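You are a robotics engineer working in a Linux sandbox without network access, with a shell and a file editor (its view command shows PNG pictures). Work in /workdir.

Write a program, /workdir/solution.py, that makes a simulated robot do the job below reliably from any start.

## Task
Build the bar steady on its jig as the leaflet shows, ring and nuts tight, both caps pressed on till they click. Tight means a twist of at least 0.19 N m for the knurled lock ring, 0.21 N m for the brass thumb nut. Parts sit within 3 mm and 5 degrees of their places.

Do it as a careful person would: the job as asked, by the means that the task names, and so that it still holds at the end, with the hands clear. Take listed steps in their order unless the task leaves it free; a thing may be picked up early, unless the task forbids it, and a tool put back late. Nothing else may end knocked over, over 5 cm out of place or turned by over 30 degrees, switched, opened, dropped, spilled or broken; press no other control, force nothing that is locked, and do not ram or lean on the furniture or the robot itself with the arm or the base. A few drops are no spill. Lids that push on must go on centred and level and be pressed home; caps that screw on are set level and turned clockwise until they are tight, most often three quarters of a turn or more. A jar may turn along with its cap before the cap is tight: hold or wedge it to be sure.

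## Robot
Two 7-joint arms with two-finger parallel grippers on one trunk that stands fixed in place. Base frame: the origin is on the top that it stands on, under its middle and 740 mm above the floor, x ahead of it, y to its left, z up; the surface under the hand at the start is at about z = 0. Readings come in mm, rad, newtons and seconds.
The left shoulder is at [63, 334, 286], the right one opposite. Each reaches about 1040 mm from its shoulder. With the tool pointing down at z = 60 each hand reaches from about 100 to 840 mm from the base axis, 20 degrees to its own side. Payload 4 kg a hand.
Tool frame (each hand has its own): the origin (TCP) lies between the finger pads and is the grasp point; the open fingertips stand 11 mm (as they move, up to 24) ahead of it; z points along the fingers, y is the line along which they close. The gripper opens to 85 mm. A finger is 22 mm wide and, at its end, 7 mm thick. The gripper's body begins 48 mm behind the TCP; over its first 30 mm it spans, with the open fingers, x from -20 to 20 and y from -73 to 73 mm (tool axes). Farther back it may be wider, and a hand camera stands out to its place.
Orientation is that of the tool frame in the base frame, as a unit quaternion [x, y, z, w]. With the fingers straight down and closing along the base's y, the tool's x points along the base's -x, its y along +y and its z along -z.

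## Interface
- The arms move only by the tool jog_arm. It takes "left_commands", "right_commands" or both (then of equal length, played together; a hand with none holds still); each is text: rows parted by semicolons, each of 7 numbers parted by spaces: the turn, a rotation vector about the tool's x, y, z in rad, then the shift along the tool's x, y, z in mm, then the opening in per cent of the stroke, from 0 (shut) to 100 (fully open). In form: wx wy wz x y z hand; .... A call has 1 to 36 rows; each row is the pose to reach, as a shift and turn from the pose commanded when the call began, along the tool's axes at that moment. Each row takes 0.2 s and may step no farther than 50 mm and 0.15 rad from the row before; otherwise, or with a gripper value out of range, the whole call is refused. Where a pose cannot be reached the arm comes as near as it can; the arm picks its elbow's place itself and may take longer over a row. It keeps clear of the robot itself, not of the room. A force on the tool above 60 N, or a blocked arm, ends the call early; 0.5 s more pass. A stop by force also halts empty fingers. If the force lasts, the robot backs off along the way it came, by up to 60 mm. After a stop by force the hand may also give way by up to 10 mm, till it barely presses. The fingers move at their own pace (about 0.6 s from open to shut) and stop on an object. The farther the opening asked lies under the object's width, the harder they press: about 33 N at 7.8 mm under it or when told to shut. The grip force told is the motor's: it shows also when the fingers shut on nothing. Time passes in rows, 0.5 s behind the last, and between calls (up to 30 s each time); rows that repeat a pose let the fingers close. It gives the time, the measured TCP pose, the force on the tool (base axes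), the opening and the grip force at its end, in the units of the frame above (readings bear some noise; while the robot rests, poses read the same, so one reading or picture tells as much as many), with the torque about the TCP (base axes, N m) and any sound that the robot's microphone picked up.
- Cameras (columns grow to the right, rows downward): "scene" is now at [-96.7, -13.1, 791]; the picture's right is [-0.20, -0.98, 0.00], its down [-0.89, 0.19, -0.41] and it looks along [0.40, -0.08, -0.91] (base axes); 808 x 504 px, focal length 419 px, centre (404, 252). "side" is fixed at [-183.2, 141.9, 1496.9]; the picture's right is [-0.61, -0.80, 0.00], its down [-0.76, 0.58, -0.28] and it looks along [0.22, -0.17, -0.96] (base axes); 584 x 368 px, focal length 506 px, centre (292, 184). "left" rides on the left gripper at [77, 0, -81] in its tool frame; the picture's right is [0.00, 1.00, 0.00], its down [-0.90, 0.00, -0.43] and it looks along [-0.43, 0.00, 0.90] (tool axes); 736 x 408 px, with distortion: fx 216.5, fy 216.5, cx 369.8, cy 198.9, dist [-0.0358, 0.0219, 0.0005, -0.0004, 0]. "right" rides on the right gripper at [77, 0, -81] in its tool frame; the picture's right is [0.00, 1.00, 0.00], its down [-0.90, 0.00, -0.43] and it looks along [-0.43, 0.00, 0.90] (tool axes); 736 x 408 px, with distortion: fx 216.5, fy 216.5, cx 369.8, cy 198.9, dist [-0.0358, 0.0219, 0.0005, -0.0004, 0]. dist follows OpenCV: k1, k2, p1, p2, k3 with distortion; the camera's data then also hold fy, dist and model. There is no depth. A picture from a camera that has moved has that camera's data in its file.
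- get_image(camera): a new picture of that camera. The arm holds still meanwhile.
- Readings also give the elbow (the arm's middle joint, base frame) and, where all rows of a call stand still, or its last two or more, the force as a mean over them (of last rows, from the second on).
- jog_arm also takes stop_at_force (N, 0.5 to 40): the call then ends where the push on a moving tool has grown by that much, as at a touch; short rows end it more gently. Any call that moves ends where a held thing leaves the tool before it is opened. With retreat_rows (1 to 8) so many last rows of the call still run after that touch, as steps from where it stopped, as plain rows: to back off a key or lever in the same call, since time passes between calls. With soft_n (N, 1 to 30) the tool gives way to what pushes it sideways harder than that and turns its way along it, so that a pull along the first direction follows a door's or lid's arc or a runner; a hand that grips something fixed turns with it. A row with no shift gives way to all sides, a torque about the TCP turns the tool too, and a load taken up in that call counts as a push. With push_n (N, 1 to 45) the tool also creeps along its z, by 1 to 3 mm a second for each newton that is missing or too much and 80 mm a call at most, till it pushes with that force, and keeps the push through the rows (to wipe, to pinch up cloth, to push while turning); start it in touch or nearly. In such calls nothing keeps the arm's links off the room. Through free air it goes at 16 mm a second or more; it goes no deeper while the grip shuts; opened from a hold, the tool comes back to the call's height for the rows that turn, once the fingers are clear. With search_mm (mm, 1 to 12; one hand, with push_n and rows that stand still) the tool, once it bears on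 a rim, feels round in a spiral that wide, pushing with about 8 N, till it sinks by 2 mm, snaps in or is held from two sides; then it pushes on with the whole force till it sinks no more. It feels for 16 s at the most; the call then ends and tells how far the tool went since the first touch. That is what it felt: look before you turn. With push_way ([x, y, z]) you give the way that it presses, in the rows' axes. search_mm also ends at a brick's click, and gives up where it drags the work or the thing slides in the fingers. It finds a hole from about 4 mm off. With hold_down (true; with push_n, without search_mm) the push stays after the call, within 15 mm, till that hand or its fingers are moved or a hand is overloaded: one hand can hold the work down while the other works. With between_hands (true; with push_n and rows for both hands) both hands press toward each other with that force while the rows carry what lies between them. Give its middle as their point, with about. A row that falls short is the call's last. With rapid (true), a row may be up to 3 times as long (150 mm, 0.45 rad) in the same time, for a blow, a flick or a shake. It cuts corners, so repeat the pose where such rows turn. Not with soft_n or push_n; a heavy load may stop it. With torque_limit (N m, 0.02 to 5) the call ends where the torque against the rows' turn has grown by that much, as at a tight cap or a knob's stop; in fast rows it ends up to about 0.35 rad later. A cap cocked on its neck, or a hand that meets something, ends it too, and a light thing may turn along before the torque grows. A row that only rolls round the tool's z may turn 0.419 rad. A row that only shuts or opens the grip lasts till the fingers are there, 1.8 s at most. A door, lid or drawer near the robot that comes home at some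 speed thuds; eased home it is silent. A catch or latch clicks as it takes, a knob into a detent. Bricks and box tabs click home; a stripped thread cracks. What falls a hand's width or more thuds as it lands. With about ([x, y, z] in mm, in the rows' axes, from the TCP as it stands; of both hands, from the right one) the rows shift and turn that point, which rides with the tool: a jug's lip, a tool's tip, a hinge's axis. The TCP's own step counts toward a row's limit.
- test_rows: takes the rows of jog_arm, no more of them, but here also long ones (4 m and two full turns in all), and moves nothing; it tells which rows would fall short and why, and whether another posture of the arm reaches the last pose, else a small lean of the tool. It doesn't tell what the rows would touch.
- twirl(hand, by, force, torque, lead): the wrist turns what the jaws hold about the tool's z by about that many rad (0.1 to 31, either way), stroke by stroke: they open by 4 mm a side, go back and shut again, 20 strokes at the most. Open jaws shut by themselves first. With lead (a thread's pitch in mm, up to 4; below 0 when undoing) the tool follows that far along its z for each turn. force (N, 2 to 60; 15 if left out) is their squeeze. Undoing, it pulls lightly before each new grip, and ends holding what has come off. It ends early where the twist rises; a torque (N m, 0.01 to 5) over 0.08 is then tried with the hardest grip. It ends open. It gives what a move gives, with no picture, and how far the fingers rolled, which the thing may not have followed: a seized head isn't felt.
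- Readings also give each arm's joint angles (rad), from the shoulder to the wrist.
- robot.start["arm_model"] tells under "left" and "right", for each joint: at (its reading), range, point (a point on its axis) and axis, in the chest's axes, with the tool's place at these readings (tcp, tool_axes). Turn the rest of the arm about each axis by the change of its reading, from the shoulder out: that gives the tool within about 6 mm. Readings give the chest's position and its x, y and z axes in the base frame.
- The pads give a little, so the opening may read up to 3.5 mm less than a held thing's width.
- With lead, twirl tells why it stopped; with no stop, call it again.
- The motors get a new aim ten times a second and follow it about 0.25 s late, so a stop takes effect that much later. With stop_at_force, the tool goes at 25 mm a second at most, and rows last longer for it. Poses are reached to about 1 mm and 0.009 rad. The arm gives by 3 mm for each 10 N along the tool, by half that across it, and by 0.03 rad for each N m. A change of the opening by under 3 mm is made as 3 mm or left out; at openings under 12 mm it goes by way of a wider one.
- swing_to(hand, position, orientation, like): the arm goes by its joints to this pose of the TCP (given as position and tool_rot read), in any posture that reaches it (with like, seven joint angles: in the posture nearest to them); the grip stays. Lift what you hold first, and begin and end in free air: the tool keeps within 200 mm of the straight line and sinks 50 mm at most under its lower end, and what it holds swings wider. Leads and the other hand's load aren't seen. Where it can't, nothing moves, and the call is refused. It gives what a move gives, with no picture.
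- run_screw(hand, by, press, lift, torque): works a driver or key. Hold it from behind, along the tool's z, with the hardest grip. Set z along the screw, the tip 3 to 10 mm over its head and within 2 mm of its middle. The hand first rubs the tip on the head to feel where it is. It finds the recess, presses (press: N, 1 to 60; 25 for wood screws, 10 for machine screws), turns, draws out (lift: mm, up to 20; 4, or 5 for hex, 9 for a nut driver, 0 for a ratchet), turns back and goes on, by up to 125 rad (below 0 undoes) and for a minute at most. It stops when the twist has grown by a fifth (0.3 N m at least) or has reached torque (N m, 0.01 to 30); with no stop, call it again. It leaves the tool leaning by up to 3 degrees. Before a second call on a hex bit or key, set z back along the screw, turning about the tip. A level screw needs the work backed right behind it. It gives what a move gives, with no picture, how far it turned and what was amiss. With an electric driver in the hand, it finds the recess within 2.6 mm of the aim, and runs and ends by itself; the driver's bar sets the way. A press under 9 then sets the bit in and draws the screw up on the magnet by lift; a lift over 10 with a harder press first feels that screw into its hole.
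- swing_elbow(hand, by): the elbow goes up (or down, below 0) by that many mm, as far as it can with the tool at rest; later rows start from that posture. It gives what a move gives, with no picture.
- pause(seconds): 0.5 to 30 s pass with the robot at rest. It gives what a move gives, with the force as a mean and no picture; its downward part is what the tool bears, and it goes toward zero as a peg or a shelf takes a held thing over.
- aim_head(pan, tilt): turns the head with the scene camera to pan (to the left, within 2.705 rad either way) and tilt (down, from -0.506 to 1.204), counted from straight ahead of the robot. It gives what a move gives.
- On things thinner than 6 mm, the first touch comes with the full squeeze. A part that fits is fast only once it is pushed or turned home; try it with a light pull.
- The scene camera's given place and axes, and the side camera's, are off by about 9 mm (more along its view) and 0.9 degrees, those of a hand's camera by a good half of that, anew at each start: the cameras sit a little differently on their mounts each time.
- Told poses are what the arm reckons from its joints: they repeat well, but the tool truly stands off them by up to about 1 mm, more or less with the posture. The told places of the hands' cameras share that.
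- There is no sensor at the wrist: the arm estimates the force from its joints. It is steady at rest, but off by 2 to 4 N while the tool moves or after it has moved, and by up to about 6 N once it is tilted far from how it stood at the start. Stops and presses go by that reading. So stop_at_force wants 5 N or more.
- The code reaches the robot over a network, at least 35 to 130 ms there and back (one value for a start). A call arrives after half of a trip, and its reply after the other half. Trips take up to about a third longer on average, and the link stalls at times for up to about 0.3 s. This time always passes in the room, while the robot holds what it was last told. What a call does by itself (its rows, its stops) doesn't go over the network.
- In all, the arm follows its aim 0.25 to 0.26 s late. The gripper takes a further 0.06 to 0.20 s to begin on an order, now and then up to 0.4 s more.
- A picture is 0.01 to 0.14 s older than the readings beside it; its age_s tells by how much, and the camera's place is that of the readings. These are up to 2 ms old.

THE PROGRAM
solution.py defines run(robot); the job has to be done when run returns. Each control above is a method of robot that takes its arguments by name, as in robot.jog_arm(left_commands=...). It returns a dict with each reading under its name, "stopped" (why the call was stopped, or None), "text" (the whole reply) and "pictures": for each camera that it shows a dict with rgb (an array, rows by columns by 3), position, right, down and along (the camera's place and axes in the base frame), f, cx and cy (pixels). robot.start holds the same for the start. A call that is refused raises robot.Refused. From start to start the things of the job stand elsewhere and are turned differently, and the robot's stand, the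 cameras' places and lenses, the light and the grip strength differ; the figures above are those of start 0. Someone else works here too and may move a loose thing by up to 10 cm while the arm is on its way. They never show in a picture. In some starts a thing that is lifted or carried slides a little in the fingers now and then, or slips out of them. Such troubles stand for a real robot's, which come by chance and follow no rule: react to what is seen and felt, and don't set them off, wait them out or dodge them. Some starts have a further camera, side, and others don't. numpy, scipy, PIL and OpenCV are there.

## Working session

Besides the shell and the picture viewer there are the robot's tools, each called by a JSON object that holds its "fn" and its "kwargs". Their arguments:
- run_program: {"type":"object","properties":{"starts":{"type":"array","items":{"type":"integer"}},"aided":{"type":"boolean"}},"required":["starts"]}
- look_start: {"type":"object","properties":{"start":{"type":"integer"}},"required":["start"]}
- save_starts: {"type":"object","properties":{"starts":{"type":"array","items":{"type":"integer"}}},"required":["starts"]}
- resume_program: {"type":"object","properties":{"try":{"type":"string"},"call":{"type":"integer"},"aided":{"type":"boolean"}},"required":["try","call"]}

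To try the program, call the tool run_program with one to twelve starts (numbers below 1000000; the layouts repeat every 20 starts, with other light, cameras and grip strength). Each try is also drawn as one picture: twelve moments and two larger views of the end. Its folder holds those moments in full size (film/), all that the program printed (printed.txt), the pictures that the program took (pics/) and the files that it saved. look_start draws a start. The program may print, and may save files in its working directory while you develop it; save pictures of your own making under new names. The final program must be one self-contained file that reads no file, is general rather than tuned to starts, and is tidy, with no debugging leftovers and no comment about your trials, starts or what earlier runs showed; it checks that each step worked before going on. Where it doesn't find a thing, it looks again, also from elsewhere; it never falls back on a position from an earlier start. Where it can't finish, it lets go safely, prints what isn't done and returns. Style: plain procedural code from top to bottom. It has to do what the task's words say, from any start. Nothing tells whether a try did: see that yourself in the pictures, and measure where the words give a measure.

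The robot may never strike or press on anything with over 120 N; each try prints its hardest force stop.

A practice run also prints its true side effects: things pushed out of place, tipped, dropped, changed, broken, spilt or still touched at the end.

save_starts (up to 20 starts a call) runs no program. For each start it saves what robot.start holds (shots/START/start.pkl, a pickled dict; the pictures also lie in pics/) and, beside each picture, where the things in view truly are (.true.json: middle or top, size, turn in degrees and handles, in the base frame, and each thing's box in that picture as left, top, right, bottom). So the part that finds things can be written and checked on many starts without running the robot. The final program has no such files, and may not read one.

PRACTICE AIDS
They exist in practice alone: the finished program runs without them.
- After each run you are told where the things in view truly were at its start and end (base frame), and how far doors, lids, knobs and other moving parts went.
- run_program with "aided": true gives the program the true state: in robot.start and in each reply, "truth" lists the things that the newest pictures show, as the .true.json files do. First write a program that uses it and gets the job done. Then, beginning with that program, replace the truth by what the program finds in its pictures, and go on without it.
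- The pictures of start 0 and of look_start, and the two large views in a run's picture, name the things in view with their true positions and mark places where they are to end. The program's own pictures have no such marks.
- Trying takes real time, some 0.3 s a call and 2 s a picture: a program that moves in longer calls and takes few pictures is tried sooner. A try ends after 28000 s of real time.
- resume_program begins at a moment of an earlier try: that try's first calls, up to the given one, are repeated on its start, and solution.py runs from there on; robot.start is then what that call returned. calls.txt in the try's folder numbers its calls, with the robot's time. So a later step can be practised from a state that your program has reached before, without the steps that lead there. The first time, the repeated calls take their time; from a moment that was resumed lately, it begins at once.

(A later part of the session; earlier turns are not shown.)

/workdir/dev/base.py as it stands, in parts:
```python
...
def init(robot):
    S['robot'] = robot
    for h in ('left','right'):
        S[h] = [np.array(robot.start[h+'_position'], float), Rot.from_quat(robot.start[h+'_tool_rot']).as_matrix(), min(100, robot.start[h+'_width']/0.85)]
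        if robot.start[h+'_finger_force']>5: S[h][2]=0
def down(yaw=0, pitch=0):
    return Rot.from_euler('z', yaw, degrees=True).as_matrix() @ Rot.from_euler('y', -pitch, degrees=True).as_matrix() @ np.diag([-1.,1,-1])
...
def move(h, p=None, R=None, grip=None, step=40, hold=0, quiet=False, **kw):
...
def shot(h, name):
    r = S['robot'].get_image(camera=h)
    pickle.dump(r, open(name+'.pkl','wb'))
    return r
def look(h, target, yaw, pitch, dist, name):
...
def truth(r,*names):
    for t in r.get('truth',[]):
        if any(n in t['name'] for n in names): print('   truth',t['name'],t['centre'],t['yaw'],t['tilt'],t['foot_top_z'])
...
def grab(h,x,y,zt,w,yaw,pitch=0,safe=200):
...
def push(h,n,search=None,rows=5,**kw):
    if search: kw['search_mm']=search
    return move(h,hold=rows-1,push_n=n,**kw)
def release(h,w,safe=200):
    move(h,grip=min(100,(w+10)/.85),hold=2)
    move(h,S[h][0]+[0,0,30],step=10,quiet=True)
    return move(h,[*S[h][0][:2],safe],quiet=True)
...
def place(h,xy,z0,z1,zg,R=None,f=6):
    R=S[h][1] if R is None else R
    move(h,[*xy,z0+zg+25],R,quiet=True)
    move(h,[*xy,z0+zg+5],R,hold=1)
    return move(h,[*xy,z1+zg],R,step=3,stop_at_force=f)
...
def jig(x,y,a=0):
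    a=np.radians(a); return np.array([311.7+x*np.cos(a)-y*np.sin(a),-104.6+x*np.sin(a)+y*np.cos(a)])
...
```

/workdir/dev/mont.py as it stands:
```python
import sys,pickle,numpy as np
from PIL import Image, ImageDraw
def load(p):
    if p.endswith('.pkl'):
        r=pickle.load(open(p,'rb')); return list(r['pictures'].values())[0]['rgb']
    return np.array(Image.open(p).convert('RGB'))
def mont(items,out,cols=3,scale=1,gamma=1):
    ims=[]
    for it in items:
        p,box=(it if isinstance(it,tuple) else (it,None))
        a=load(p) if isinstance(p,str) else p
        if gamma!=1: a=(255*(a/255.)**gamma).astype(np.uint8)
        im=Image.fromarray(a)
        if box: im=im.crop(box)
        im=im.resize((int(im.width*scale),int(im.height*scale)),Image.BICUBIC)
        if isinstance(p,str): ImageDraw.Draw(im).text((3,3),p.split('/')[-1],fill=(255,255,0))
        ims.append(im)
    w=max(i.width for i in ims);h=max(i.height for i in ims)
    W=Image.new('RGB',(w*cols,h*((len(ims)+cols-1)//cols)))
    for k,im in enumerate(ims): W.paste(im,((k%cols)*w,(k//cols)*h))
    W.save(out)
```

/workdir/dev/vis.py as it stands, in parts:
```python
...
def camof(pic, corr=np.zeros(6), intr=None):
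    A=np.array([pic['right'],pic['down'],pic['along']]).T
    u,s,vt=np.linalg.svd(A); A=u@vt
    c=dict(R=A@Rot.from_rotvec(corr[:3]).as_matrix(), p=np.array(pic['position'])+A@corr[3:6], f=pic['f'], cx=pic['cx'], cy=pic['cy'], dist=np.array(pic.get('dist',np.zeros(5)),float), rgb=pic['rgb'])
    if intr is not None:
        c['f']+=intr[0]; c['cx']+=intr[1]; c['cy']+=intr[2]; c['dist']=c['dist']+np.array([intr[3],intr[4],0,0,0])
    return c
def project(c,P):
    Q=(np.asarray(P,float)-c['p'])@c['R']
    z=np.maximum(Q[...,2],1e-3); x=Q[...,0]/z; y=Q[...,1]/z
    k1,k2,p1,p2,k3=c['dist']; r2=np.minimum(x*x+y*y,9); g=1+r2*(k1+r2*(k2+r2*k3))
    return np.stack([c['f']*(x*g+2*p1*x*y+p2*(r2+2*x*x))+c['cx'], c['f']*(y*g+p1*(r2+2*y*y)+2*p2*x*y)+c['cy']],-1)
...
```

{"fn": "resume_program", "kwargs": {"try": "014_start0", "call": 892, "aided": true}}

```text
start 0: the program ran to its end; ended at 1125 s after 72 calls; force stops 0; side effects: none; picture: runs/015_start0/film.png
truly, at the start (base frame, mm): bronze sleeve middle [120.0, 193.0, 35.0], turned 140.0 degrees; blue steady housing middle [389.0, 260.0, 25.0], turned 105.0 degrees; ball bearing middle [118.0, 29.0, 6.0], turned -149.0 degrees; ball bearing middle [29.0, 85.0, 6.0], turned -5.0 degrees; black spacer ring middle [308.0, 93.0, 6.0], turned 25.0 degrees; short link middle [238.0, -361.0, 19.0], turned 14.0 degrees; short link middle [251.0, -416.0, 19.0], turned 14.0 degrees; short link middle [265.0, -471.0, 19.0], turned 14.0 degrees; knurled lock ring middle [125.0, -147.0, 9.0], turned 95.0 degrees; brass thumb nut middle [308.0, -290.0, 8.0], turned -162.0 degrees; brass thumb nut middle [162.0, -251.0, 8.0], turned -123.0 degrees; brass thumb nut middle [466.0, -473.0, 8.0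], turned 2.0 degrees; yellow dust cap middle [524.0, -431.0, 10.0], turned 34.0 degrees; red grease cap middle [454.0, -34.0, 8.0], turned -36.0 degrees; leaflet middle [589.0, -91.0, 133.0], turned -88.0 degrees; rusty tack plate middle [450.0, -980.0, 225.0], turned 0.0 degrees
truly, at the end (base frame, mm): bronze sleeve middle [312.0, -105.0, 47.0], turned 144.0 degrees; blue steady housing middle [325.0, -105.0, 37.0], turned -90.0 degrees; short link middle [382.0, -64.0, 26.0], turned -91.0 degrees; short link middle [251.0, -416.0, 19.0], turned 14.0 degrees; short link middle [265.0, -471.0, 19.0], turned 14.0 degrees; knurled lock ring middle [312.0, -105.0, 66.0], turned 95.0 degrees; brass thumb nut middle [382.0, -106.0, 38.0], turned -32.0 degrees; brass thumb nut middle [162.0, -251.0, 8.0], turned -123.0 degrees; brass thumb nut middle [466.0, -473.0, 8.0], turned 2.0 degrees; yellow dust cap middle [312.0, -105.0, 84.0], turned 33.0 degrees; red grease cap middle [262.0, -131.0, 19.0], turned 122.0 degrees; leaflet middle [589.0, -91.0, 133.0], turned -88.0 degrees; wooden link rest middle [251.0, -416.0, 8.0], turned 14.0 degrees
.0] 122.0 90 [11.0, 27.0]
   truth red grease cap [262.0, -131.0, 19.0] 122.0 90 [11.0, 27.0]
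[ 524.3  -430.76   33.69] r [524.6, -431.0, 34.5] F [-2.2, -1.9, 2.0] M [-0.01, -0.22, -0.03] w 26.8 32.6 t 1094.1 {}
[ 524. -431.  200.] r [523.9, -431.3, 198.3] F [-1.8, -0.8, 1.5] M [0.02, -0.17, -0.11] w 26.8 32.6 t 1097.5 {}
   truth yellow dust cap [524.0, -431.0, 174.0] 33.0 1 [164.0, 184.0]
[ 311.7  -104.6   122.84] r [312.2, -104.1, 123.4] F [-2.2, -0.9, 2.2] M [0.08, -0.32, -0.4] w 26.8 32.9 t 1103.2 {}
[ 311.7  -104.6    99.84] r [312.2, -105.1, 108.6] F [-3.1, -2.7, -0.2] M [-0.08, -0.3, 0.09] w 26.8 32.2 t 1105.2 {'heard': 'snap', 'stopped in row 7 (right hand)': "the force on the tool changed by as much as was asked; the commanded pose now lies on the row's line, as far along as the tool got"}
   truth yellow dust cap [312.0, -105.0, 84.0] 33.0 0 [74.0, 94.0]
[ 312.2 -105.1  108.6] r [312.2, -104.8, 108.5] F [-3.2, -2.5, 5.3] M [-0.25, -0.14, -0.01] w 26.8 32.4 t 1106.9 {}
   truth yellow dust cap [312.0, -105.0, 84.0] 33.0 0 [74.0, 94.0]
[ 312.2 -104.8  108.5] r [312.2, -104.7, 108.4] F [-4.5, -2.7, 11.4] M [-0.35, -0.16, -0.03] w 26.8 32.9 t 1108.6 {}
   truth yellow dust cap [312.0, -105.0, 84.0] 33.0 0 [74.0, 94.0]
[ 312.2 -104.7  108.4] r [312.1, -104.6, 108.4] F [-3.6, -0.8, 2.3] M [0.01, -0.32, 0.01] w 37.2 0.1 t 1110.5 {}
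   truth yellow dust cap [312.0, -105.0, 84.0] 33.0 0 [74.0, 94.0]
[ 311.7 -104.6  109.4] r [311.2, -103.9, 118.0] F [-1.8, -1.0, 3.1] M [-0.02, -0.04, -0.14] w 0.0 22.4 t 1117.3 {'stopped in row 6 (right hand)': "the force on the tool changed by as much as was asked; the commanded pose now lies on the row's line, as far along as the tool got"}
[ 311.2 -103.9  118. ] r [311.2, -103.9, 117.9] F [-2.9, -2.2, 10.0] M [-0.06, 0.02, -0.13] w 0.0 23.6 t 1118.9 {}
   truth yellow dust cap [312.0, -105.0, 84.0] 33.0 0 [74.0, 94.0]
[ 311.2 -103.9  117.9] r [311.3, -103.9, 117.9] F [-4.6, -2.2, 19.4] M [-0.05, 0.09, -0.15] w 0.0 22.9 t 1120.6 {}
   truth yellow dust cap [312.0, -105.0, 84.0] 33.0 0 [74.0, 94.0]
[ 311.3 -103.9  117.9] r [311.4, -103.9, 117.8] F [-6.4, -3.7, 29.4] M [-0.08, 0.14, -0.16] w 0.0 23.5 t 1122.3 {}
   truth yellow dust cap [312.0, -105.0, 84.0] 33.0 0 [74.0, 94.0]
[ 311.4 -103.9  117.8] r [311.5, -103.8, 117.7] F [-8.0, -5.3, 39.1] M [-0.13, 0.21, -0.14] w 0.0 22.8 t 1123.9 {}
   truth yellow dust cap [312.0, -105.0, 84.0] 33.0 0 [74.0, 94.0]
   truth yellow dust cap [312.0, -105.0, 84.0] 33.0 0 [74.0, 94.0]
```

```bash
cd /workdir && cut -c1-330 runs/015_start0/printed.txt | head -48
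```

```text
[454.06 -33.76  29.27] l [454.1, -33.9, 29.1] F [0.6, 2.7, -0.6] M [-0.46, -0.03, -0.02] w 14.0 32.0 t 1047.9 {}
[454. -34. 150.] l [453.8, -33.1, 150.8] F [-0.7, 0.2, 2.0] M [-0.14, -0.13, 0.05] w 14.0 32.8 t 1050.7 {}
   truth red grease cap [454.0, -34.0, 129.0] -36.0 0 [122.0, 137.0]
   truth red grease cap [264.0, -106.0, 47.0] -36.0 0 [40.0, 55.0]
[ 264.2  -104.6    70.38] l [264.4, -104.6, 70.5] F [1.1, 0.4, 0.6] M [-0.08, 0.0, 0.03] w 14.0 32.8 t 1055.6 {}
[ 264.2  -104.6    47.38] l [264.7, -105.3, 66.7] F [0.7, 2.4, 2.2] M [-0.35, -0.11, -0.06] w 14.0 32.9 t 1056.9 {'stopped in row 4 (left hand)': "the force on the tool changed by as much as was asked; the commanded pose now lies on the row's line, as far along as the tool got"}
   truth red grease cap [265.0, -106.0, 45.0] -36.0 1 [38.0, 53.0]
[ 264.7 -105.3   66.7] l [264.9, -105.4, 66.6] F [1.1, 0.0, 4.7] M [-0.2, -0.11, -0.12] w 14.0 33.2 t 1058.6 {}
ht_joint angles: [-0.227, 0.173, 0.531, 1.712, -0.091, 1.279, -0.789]
right_elbow: [132.0, -353.0, 700.1]
left joints allow a turn about the tool's z of: [5.061, -2.793]
chest position: [-0.1, 0.1, 285.9]
chest axes: [[1.0, 0.0, 0.0], [0.0, 1.0, 0.0], [0.0, 0.0, 1.0]]
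head pan, tilt: [-0.204, 1.152]
   truth red grease cap [265.0, -106.0, 45.0] -36.0 1 [38.0, 53.0]
[ 264.9 -105.4   66.6] l [265.2, -106.0, 66.4] F [0.3, 1.9, 12.1] M [-0.13, -0.09, -0.05] w 14.0 33.2 t 1060.2 {}
t angles: [-0.227, 0.173, 0.531, 1.712, -0.091, 1.279, -0.789]
right_elbow: [132.0, -353.0, 700.1]
left joints allow a turn about the tool's z of: [5.061, -2.793]
chest position: [-0.1, 0.1, 285.9]
chest axes: [[1.0, 0.0, 0.0001], [0.0, 1.0, 0.0], [-0.0001, 0.0, 1.0]]
head pan, tilt: [-0.204, 1.152]
   truth red grease cap [265.0, -107.0, 45.0] -36.0 1 [37.0, 53.0]
[ 265.2 -106.    66.4] l [265.2, -106.1, 66.8] F [-0.3, 0.5, 1.0] M [-0.12, -0.17, -0.01] w 23.9 0.1 t 1062.5 {}
   truth red grease cap [262.0, -131.0, 19.0] 122.0 90 [11.0, 27.0]
[ 264.2 -104.6   54.4] l [264.3, -104.8, 61.8] F [1.0, 0.6, 1.6] M [-0.18, 0.06, 0.05] w 0.0 26.4 t 1069.3 {'stopped in row 8 (left hand)': "the force on the tool changed by as much as was asked; the commanded pose now lies on the row's line, as far along as the tool got"}
[ 264.3 -104.8   61.8] l [264.4, -104.9, 61.7] F [0.2, 2.9, 9.3] M [-0.11, 0.1, 0.03] w 0.0 23.0 t 1070.9 {}
   truth red grease cap [262.0, -131.0, 19.0] 122.0 90 [11.0, 27.0]
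[ 264.4 -104.9   61.7] l [264.4, -105.0, 61.5] F [-1.1, 5.9, 18.9] M [-0.04, 0.14, 0.04] w 0.0 23.4 t 1072.6 {}
   truth red grease cap [262.0, -131.0, 19.0] 122.0 90 [11.0, 27.0]
[ 264.4 -105.    61.5] l [264.4, -105.0, 61.5] F [-2.3, 8.9, 29.0] M [0.07, 0.19, 0.05] w 0.0 23.5 t 1074.2 {}
   truth red grease cap [262.0, -131.0, 19.0] 122.0 90 [11.0, 27.0]
[ 264.4 -105.    61.5] l [264.4, -105.0, 61.5] F [-3.6, 11.9, 38.8] M [0.12, 0.25, 0.04] w 0.0 23.0 t 1075.9 {}
   truth red grease cap [262.0, -131.0, 19.0] 122.0 90 [11.0, 27.0]
   truth red grease cap [262.0, -131.0, 19.0] 122.0 90 [11.0, 27.0]
[ 524.3  -430.76   33.69] r [524.6, -431.0, 34.5] F [-2.2, -1.9, 2.0] M [-0.01, -0.22, -0.03] w 26.8 32.6 t 1094.1 {}
[ 524. -431.  200.] r [523.9, -431.3, 198.3] F [-1.8, -0.8, 1.5] M [0.02, -0.17, -0.11] w 26.8 32.6 t 1097.5 {}
   truth yellow dust cap [524.0, -431.0, 174.0] 33.0 1 [164.0, 184.0]
[ 311.7  -104.6   122.84] r [312.2, -104.1, 123.4] F [-2.2, -0.9, 2.2] M [0.08, -0.32, -0.4] w 26.8 32.9 t 1103.2 {}
[ 311.7  -104.6    99.84] r [312.2, -105.1, 108.6] F [-3.1, -2.7, -0.2] M [-0.08, -0.3, 0.09] w 26.8 32.2 t 1105.2 {'heard': 'snap', 'stopped in row 7 (right hand)': "the force on the tool changed by as much as was asked; the commanded pose now lies on the row's line, as far along as the tool got"}
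   truth yellow dust cap [312.0, -105.0, 84.0] 33.0 0 [74.0, 94.0]
[ 312.2 -105.1  108.6] r [312.2, -104.8, 108.5] F [-3.2, -2.5, 5.3] M [-0.25, -0.14, -0.01] w 26.8 32.4 t 1106.9 {}
   truth yellow dust cap [312.0, -105.0, 84.0] 33.0 0 [74.0, 94.0]
[ 312.2 -104.8  108.5] r [312.2, -104.7, 108.4] F [-4.5, -2.7, 11.4] M [-0.35, -0.16, -0.03] w 26.8 32.9 t 1108.6 {}
   truth yellow dust cap [312.0, -105.0, 84.0] 33.0 0 [74.0, 94.0]
[ 312.2 -104.7  108.4] r [312.1, -104.6, 108.4] F [-3.6, -0.8, 2.3] M [0.01, -0.32, 0.01] w 37.2 0.1 t 1110.5 {}
   truth yellow dust cap [312.0, -105.0, 84.0] 33.0 0 [74.0, 94.0]
[ 311.7 -104.6  109.4] r [311.2, -103.9, 118.0] F [-1.8, -1.0, 3.1] M [-0.02, -0.04, -0.14] w 0.0 22.4 t 1117.3 {'stopped in row 6 (right hand)': "the force on the tool changed by as much as was asked; the commanded pose now lies on the row's line, as far along as the tool got"}
```

```bash
cd /workdir && python3 -c "
import sys; sys.path.insert(0,'dev')
from mont import *
d='runs/015_start0/'
mont([(d+n+'.pkl',(268,130,468,330)) for n in ('red_held','red_hover','red_on','red_done','red_done2','yel_held','yel_on','yel_done2')],'tmp/a.png',cols=4,scale=2.5,gamma=0.8)
"
```

```text
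(no output)
```

View /workdir/tmp/a.png

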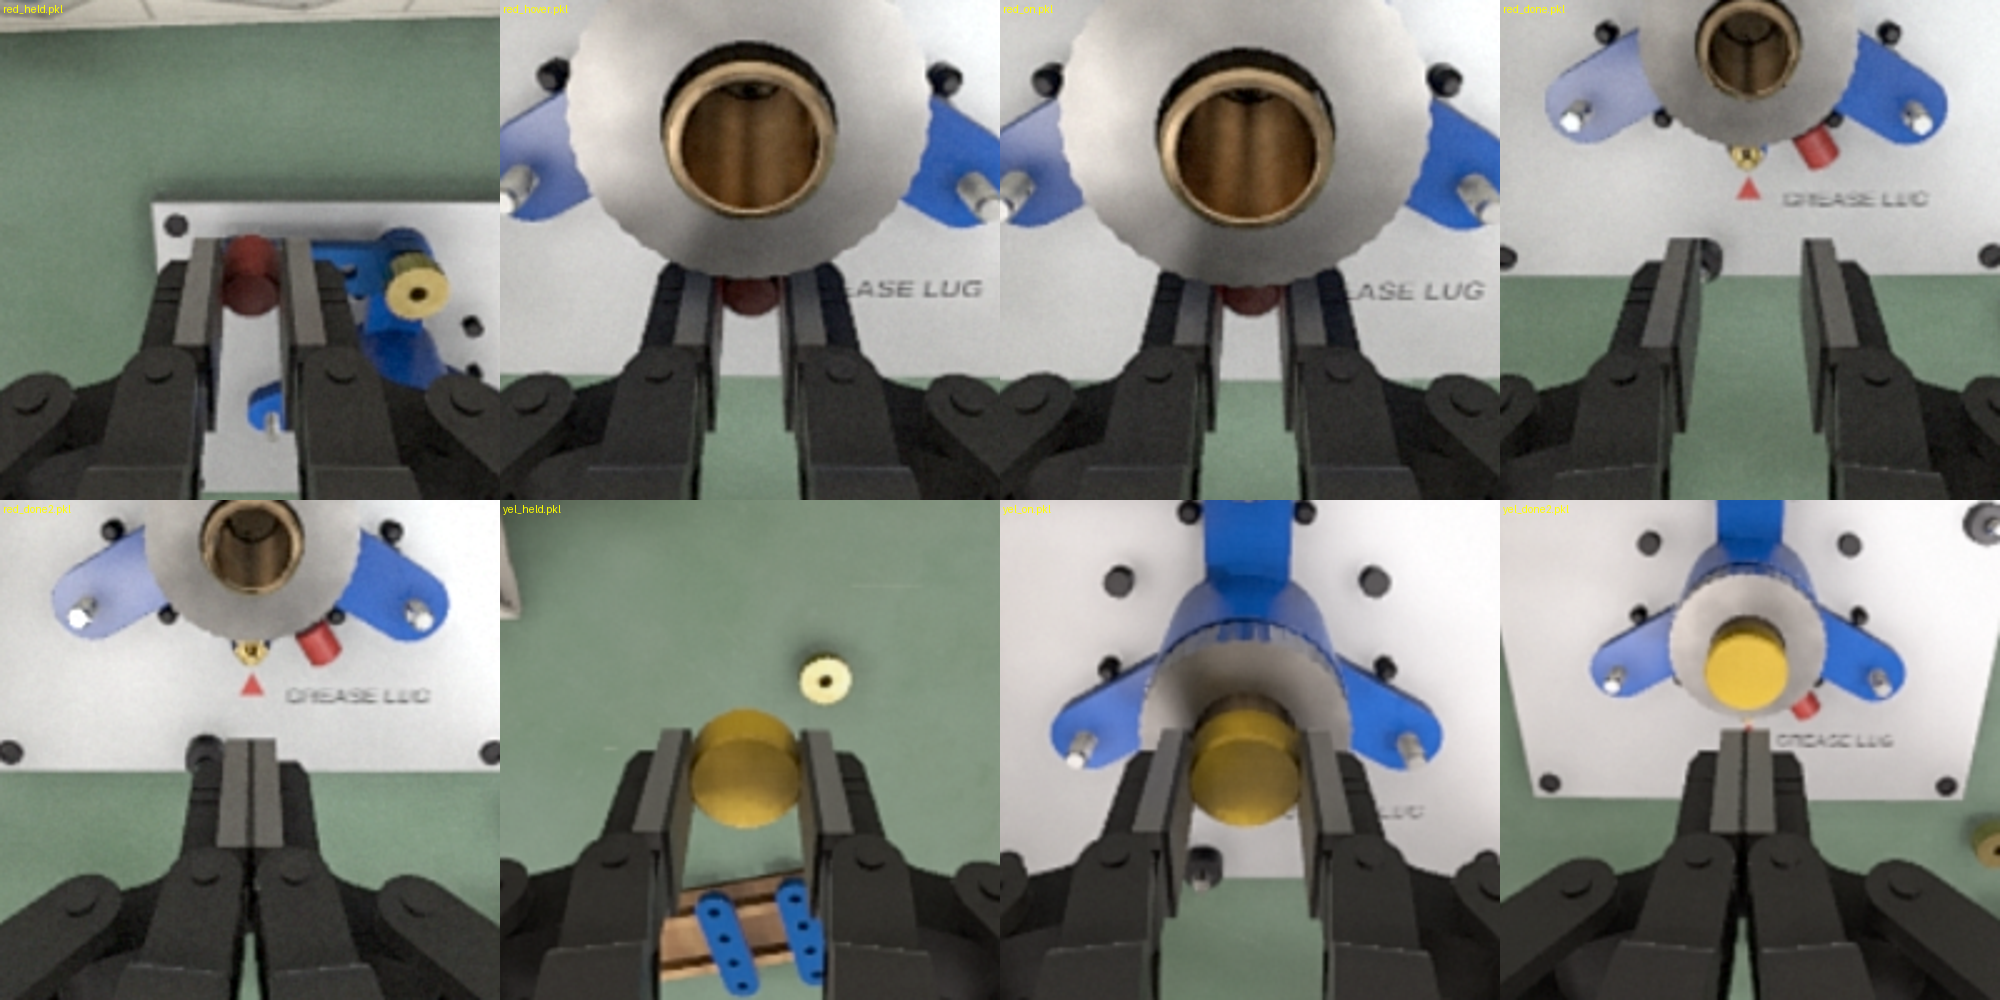

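```bash
cd /workdir && cat > dev/e15.py <<'EOF'
def run(robot):
    init(robot)
    N=jig(-47.5,0)
    move('left',[400,-50,150],down(180),quiet=True)
    move('left',[300,-80,170],down(90),grip=100,quiet=True)
    for k,(yaw,pitch,d) in enumerate(((90,0,150),(45,0,150),(0,0,150),(0,-15,130),(-30,0,150))):
        look('left',[*N,30],yaw,pitch,d,'nip%d'%k)
    move('left',[330,-80,170],down(0),quiet=True)
    move('left',[400,-50,150],down(90),quiet=True)
    z=grab('left',454,-34,5,14,90,safe=150)
    move('left',[*N,150],down(0),quiet=True)
    move('left',[*N,z+42],quiet=True); r=shot('left','red_hover'); truth(r,'red','housing')
    r=place('left',N,38,18,z,down(0)); r=shot('left','red_on'); truth(r,'red')
    r=push('left',14,search=4); r=shot('left','red_on2'); truth(r,'red')
    r=push('left',14); r=shot('left','red_on3'); truth(r,'red')
    r=release('left',14,safe=130); r=shot('left','red_done'); truth(r,'red')
    move('left',grip=0,quiet=True)
    move('left',[*N,53+24.4+3],quiet=True)
    r=move('left',[*N,30+24.4],step=3,stop_at_force=6)
    for n in (10,20,30):
        r=push('left',n); r=shot('left','x'); truth(r,'red')
    move('left',[*N,130],quiet=True); r=shot('left','red_done2'); truth(r,'red')
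EOF
cat dev/base.py dev/e15.py > solution.py
```

```text
(no output)
```

{"fn": "resume_program", "kwargs": {"try": "014_start0", "call": 892, "aided": true}}

```text
start 0: the program ran to its end; ended at 1093 s after 46 calls; force stops 0; side effects: none; picture: runs/016_start0/film.png
truly, at the start (base frame, mm): bronze sleeve middle [120.0, 193.0, 35.0], turned 140.0 degrees; blue steady housing middle [389.0, 260.0, 25.0], turned 105.0 degrees; ball bearing middle [118.0, 29.0, 6.0], turned -149.0 degrees; ball bearing middle [29.0, 85.0, 6.0], turned -5.0 degrees; black spacer ring middle [308.0, 93.0, 6.0], turned 25.0 degrees; short link middle [238.0, -361.0, 19.0], turned 14.0 degrees; short link middle [251.0, -416.0, 19.0], turned 14.0 degrees; short link middle [265.0, -471.0, 19.0], turned 14.0 degrees; knurled lock ring middle [125.0, -147.0, 9.0], turned 95.0 degrees; brass thumb nut middle [308.0, -290.0, 8.0], turned -162.0 degrees; brass thumb nut middle [162.0, -251.0, 8.0], turned -123.0 degrees; brass thumb nut middle [466.0, -473.0, 8.0], turned 2.0 degrees; yellow dust cap middle [524.0, -431.0, 10.0], turned 34.0 degrees; red grease cap middle [454.0, -34.0, 8.0], turned -36.0 degrees; leaflet middle [589.0, -91.0, 133.0], turned -88.0 degrees; rusty tack plate middle [450.0, -980.0, 225.0], turned 0.0 degrees
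truly, at the end (base frame, mm): bronze sleeve middle [312.0, -105.0, 47.0], turned 144.0 degrees; blue steady housing middle [325.0, -105.0, 37.0], turned -90.0 degrees; short link middle [382.0, -64.0, 26.0], turned -90.0 degrees; short link middle [251.0, -416.0, 19.0], turned 14.0 degrees; short link middle [265.0, -471.0, 19.0], turned 14.0 degrees; knurled lock ring middle [312.0, -105.0, 66.0], turned 95.0 degrees; brass thumb nut middle [382.0, -105.0, 38.0], turned -32.0 degrees; brass thumb nut middle [162.0, -251.0, 8.0], turned -123.0 degrees; brass thumb nut middle [466.0, -473.0, 8.0], turned 2.0 degrees; yellow dust cap middle [524.0, -431.0, 10.0], turned 34.0 degrees; red grease cap middle [262.0, -105.0, 38.0], turned -126.0 degrees; leaflet middle [589.0, -91.0, 133.0], turned -88.0 degrees; wooden link rest middle [251.0, -416.0, 8.0], turned 14.0 degrees; rusty tack plate middle [450.0, -980.0, 225.0], turned 0.0 degrees
 M [-0.21, 0.19, -0.06] w 84.8 0.1 t 1054.2 {}
[454.06 -34.06  29.33] l [454.3, -34.0, 29.5] F [0.5, 0.0, -0.4] M [-0.14, -0.15, 0.01] w 14.0 33.1 t 1064.3 {}
[454. -34. 150.] l [454.2, -33.5, 150.1] F [0.4, 1.0, -1.0] M [-0.19, -0.03, 0.04] w 14.0 33.0 t 1066.7 {}
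   truth blue steady housing [325.0, -105.0, 37.0] -90.0 0 [12.0, 62.0]
   truth red grease cap [264.0, -105.0, 49.0] -126.0 0 [42.0, 57.0]
[ 264.2  -104.6    72.38] l [264.7, -104.8, 71.8] F [0.9, 1.7, 0.1] M [-0.4, -0.11, 0.12] w 14.0 32.6 t 1072.8 {}
[ 264.2  -104.6    47.38] l [263.6, -105.4, 67.0] F [-0.8, 1.1, 0.5] M [-0.28, -0.06, -0.06] w 14.0 32.9 t 1074.5 {'stopped in row 5 (left hand)': "the force on the tool changed by as much as was asked; the commanded pose now lies on the row's line, as far along as the tool got"}
   truth red grease cap [264.0, -105.0, 45.0] -126.0 0 [37.0, 52.0]
[ 263.6 -105.4   67. ] l [262.5, -105.2, 60.1] F [1.3, 0.7, 1.8] M [-0.23, 0.18, 0.01] w 14.0 32.9 t 1076.9 {'the left tool went since the first touch': [-1.0, 0.1, -5.8], 'heard': 'snap', 'stopped in row 5 (left hand)': 'it sank and bears again, or is held from two sides; the commanded pose is now the measured one'}
   truth red grease cap [262.0, -105.0, 38.0] -126.0 0 [30.0, 45.0]
[ 262.5 -105.2   60.1] l [262.4, -105.3, 60.1] F [0.4, 4.8, 15.2] M [-0.13, 0.24, 0.03] w 14.0 33.2 t 1078.6 {}
   truth red grease cap [262.0, -105.0, 38.0] -126.0 0 [30.0, 45.0]
[ 262.4 -105.3   60.1] l [262.4, -105.1, 60.1] F [2.0, 0.9, 0.3] M [-0.27, 0.16, 0.06] w 23.9 0.0 t 1080.5 {}
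   truth red grease cap [262.0, -105.0, 38.0] -127.0 0 [30.0, 45.0]
[ 264.2 -104.6   54.4] l [264.6, -104.7, 69.6] F [-0.9, 2.7, 1.8] M [-0.31, -0.23, 0.02] w 0.0 22.8 t 1086.6 {'stopped in row 6 (left hand)': "the force on the tool changed by as much as was asked; the commanded pose now lies on the row's line, as far along as the tool got"}
[ 264.6 -104.7   69.6] l [264.5, -104.8, 69.5] F [-1.5, 4.7, 9.4] M [-0.27, -0.2, 0.01] w 0.0 23.7 t 1088.2 {}
   truth red grease cap [262.0, -105.0, 38.0] -127.0 0 [30.0, 45.0]
[ 264.5 -104.8   69.5] l [264.5, -104.9, 69.3] F [-2.3, 7.7, 19.7] M [-0.19, -0.16, 0.01] w 0.0 22.5 t 1089.9 {}
   truth red grease cap [262.0, -105.0, 38.0] -127.0 1 [30.0, 45.0]
[ 264.5 -104.9   69.3] l [264.5, -105.1, 69.2] F [-3.1, 10.7, 29.7] M [-0.14, -0.16, 0.01] w 0.0 23.0 t 1091.6 {}
   truth red grease cap [262.0, -105.0, 38.0] -127.0 1 [30.0, 45.0]
   truth red grease cap [262.0, -105.0, 38.0] -126.0 0 [30.0, 45.0]
```

```bash
cd /workdir
python3 - <<'EOF'
import sys; sys.path.insert(0,'dev')
from mont import *; from vis import *
ims=[]
for s in range(20):
    st=pickle.load(open(f'shots/{s}/start.pkl','rb'))
    c=camof(st['pictures']['scene'])
    res=3.4
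    X,Y=np.meshgrid(np.arange(900,-350,-res),np.arange(850,-850,-res),indexing='ij')
    uv=project(c,np.stack([X,Y,0*X],-1)).astype(np.float32)
    im=cv2.remap(c['rgb'],uv[...,0],uv[...,1],cv2.INTER_LINEAR)
    px=lambda x,y:(int((850-y)/res),int((900-x)/res))
    for b,col in (((60,330),(255,255,0)),((60,-330),(0,255,255))):
        for r in (46,250,720): cv2.circle(im,px(*b),int(r/res),col,1)
    T={}
    for cam in ('scene','side','left','right'):
        try:
            for t in json.load(open(f'shots/{s}/pics/000_{cam}.true.json'))['things']: T[(t['name'],*t['centre'])]=t
        except FileNotFoundError: pass
    for t in T.values():
        if t['name']=='leaflet': continue
        cv2.circle(im,px(*t['centre'][:2]),2,(255,0,255),-1)
    cv2.putText(im,str(s),(5,20),0,.7,(255,0,0),2)
    ims.append(im)
mont(ims[:12],'tmp/a.png',cols=4); mont(ims[12:],'tmp/b.png',cols=4)
EOF
```

```text
(no output)
```

View /workdir/tmp/a.png

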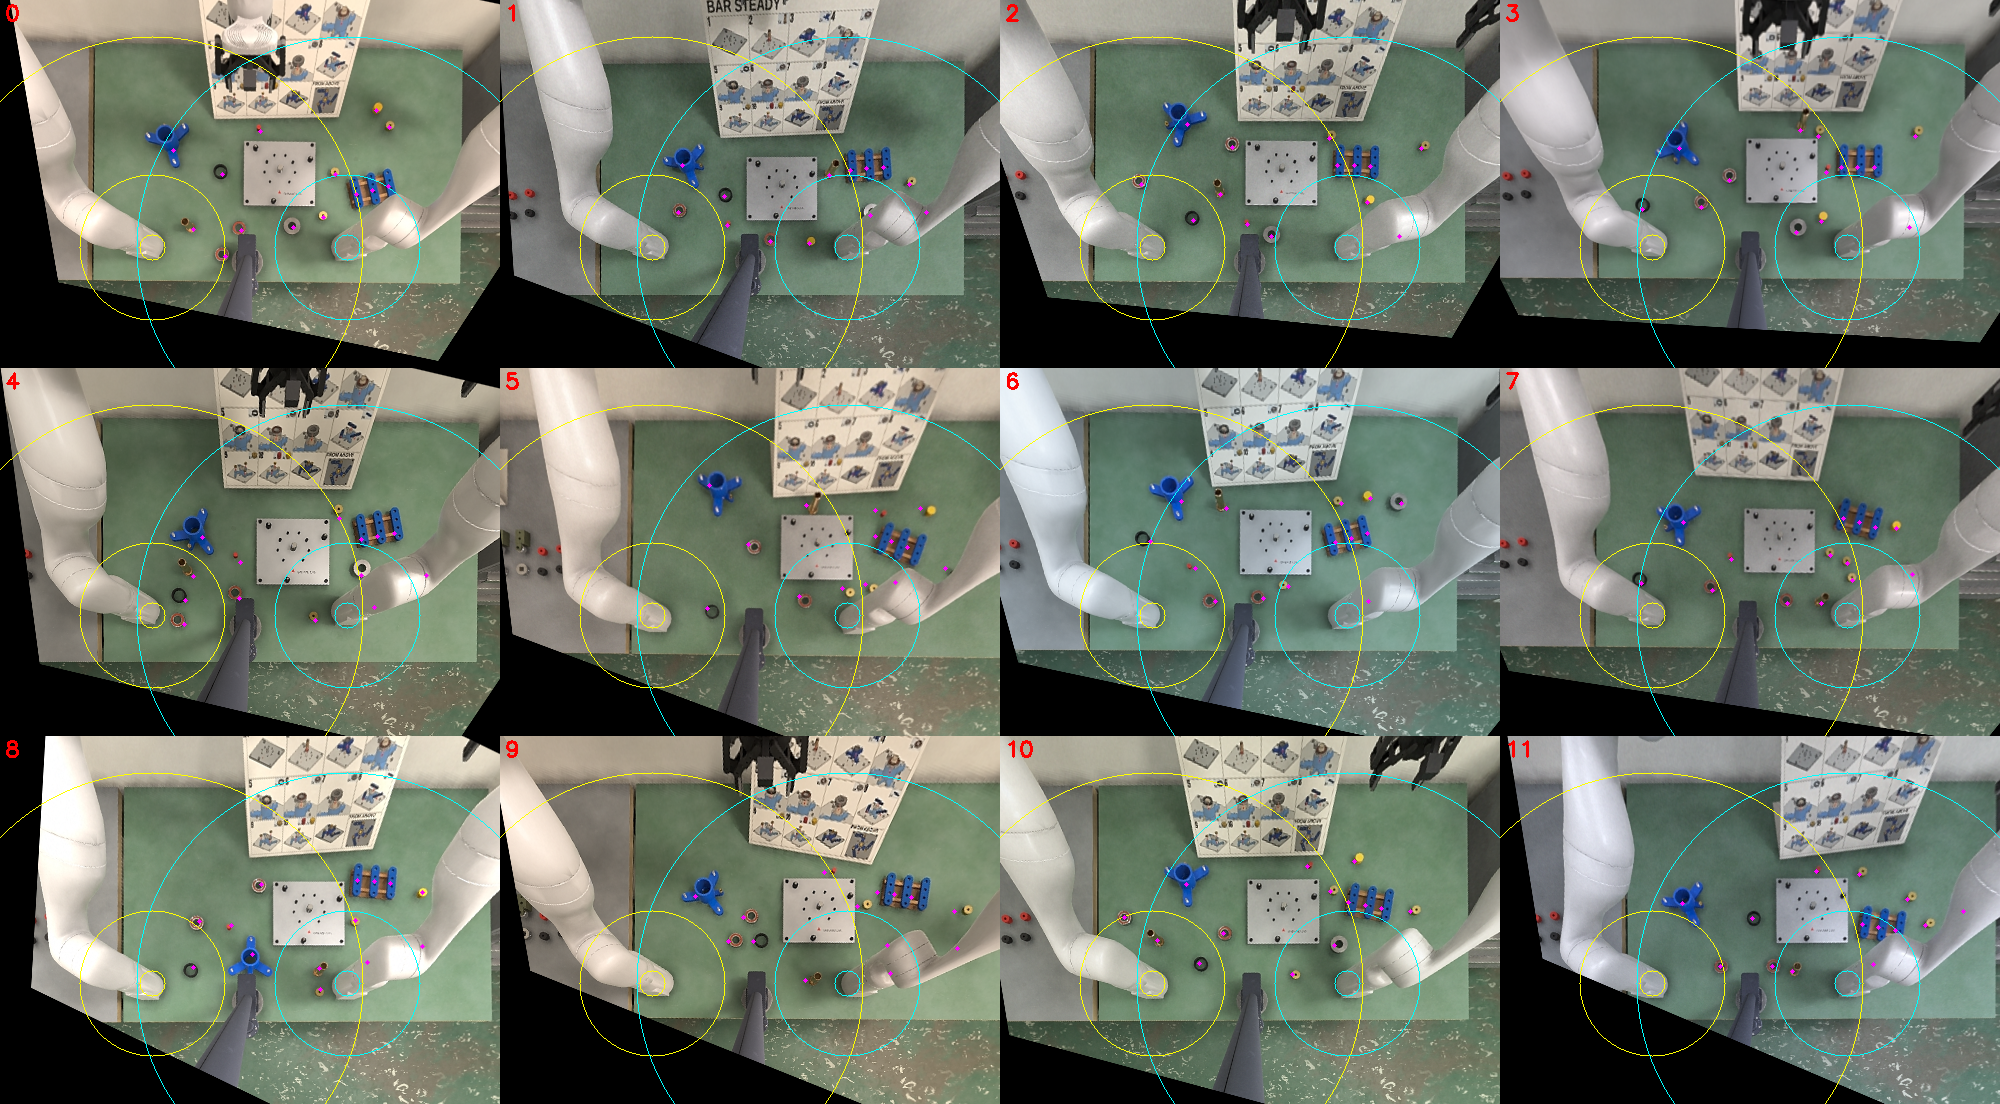

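View /workdir/tmp/b.png

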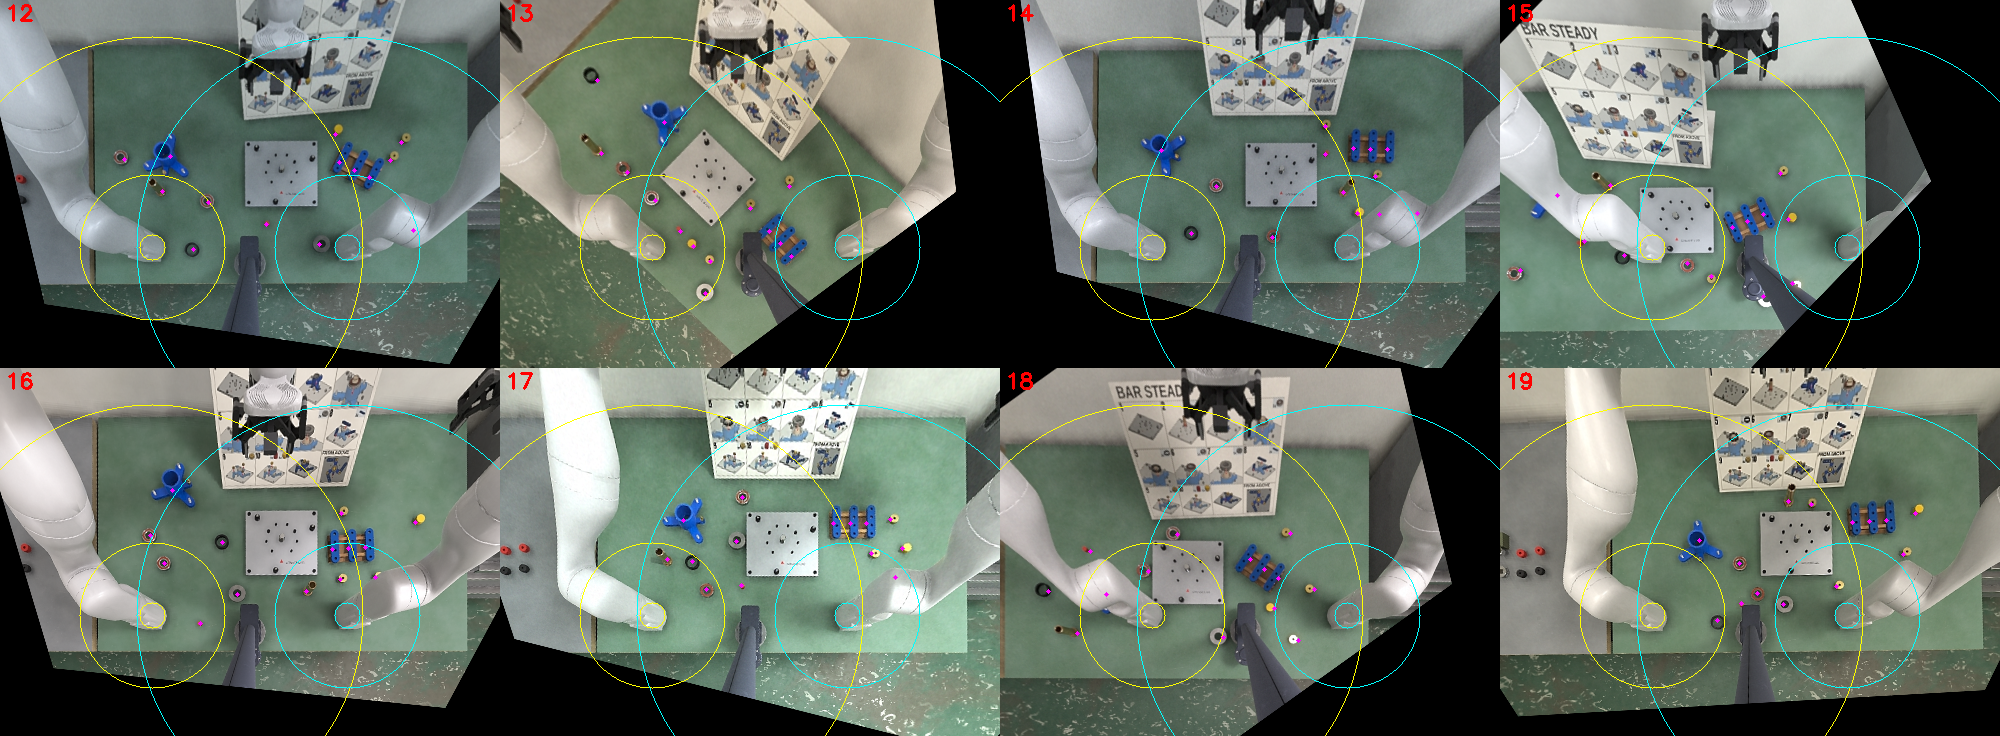

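```bash
cd /workdir && python3 - <<'EOF'
import pickle,json,numpy as np
np.set_printoptions(precision=3,suppress=True,linewidth=200)
s=pickle.load(open('shots/0/start.pkl','rb'))
am=s['arm_model']
print(type(am),am.keys())
for h in ('left','right'):
    print(h,{k:v for k,v in am[h].items() if k!='joints'})
    for j in am[h].get('joints',[]): print(j)
for k in (1,13,15,18,5):
    s=pickle.load(open(f'shots/{k}/start.pkl','rb'))
    print(k,s['left_position'],s['left_joint angles'],s['right_position'],s['right_joint angles'],s['chest position'],s['chest axes'],s['arm_model']['left']['joints'][0])
EOF
```

```text
<class 'dict'> dict_keys(['left', 'right'])
left {'at': [0.59236, 0.43459, -0.33475, 1.49487, 0.14643, 1.23971, 2.19405], 'range': [[-3.05433, 3.05433], [-2.19911, 2.19911], [-3.05433, 3.05433], [0.03491, 2.53073], [-3.05433, 3.05433], [-2.04204, 2.04204], [-3.05433, 3.05433]], 'point': [[60.0, 330.0, -128.3], [63.0, 334.5, 0.0], [140.1, 290.3, 190.9], [208.6, 236.9, 382.6], [318.8, 73.2, 315.1], [377.1, -8.1, 280.4], [376.6, -7.9, 112.9]], 'axis': [[0.0, 0.0, -1.0], [0.5583, 0.8296, 0.0], [0.3493, -0.2351, 0.907], [0.7746, 0.6172, -0.1383], [0.5523, -0.7665, -0.3278], [0.8113, 0.5847, -0.0005], [-0.0021, 0.002, -1.0]], 'slides': [False, False, False, False, False, False, False], 'tcp': [376.4, -7.6, -29.1], 'tool_axes': [[-1.0, -0.0012, 0.0021], [-0.0012, 1.0, 0.002], [-0.0021, 0.002, -1.0]]}
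right {'at': [-0.5044, 0.39479, 0.25534, 1.42244, -0.10001, 1.3364, -2.37766], 'range': [[-3.05433, 3.05433], [-2.19911, 2.19911], [-3.05433, 3.05433], [0.03491, 2.53073], [-3.05433, 3.05433], [-2.04204, 2.04204], [-3.05433, 3.05433]], 'point': [[60.0, -330.0, -128.3], [57.4, -334.7, 0.0], [125.2, -379.4, 194.2], [200.3, -413.8, 387.8], [351.0, -549.4, 338.9], [425.5, -620.6, 314.4], [425.7, -620.5, 146.9]], 'axis': [[0.0, 0.0, 1.0], [0.4832, 0.8755, 0.0], [-0.3367, 0.1858, -0.9231], [0.6717, 0.7344, -0.0971], [-0.7024, 0.673, 0.2316], [0.6918, 0.7221, 0.0], [-0.0004, 0.0005, 1.0]], 'slides': [False, False, False, False, False, False, False], 'tcp': [425.7, -620.6, 4.9], 'tool_axes': [[-1.0, 0.0, -0.0004], [0.0, 1.0, -0.0005], [0.0004, -0.0005, -1.0]]}Traceback (most recent call last):
  File "<stdin>", line 11, in <module>
KeyError: 'joints'
```

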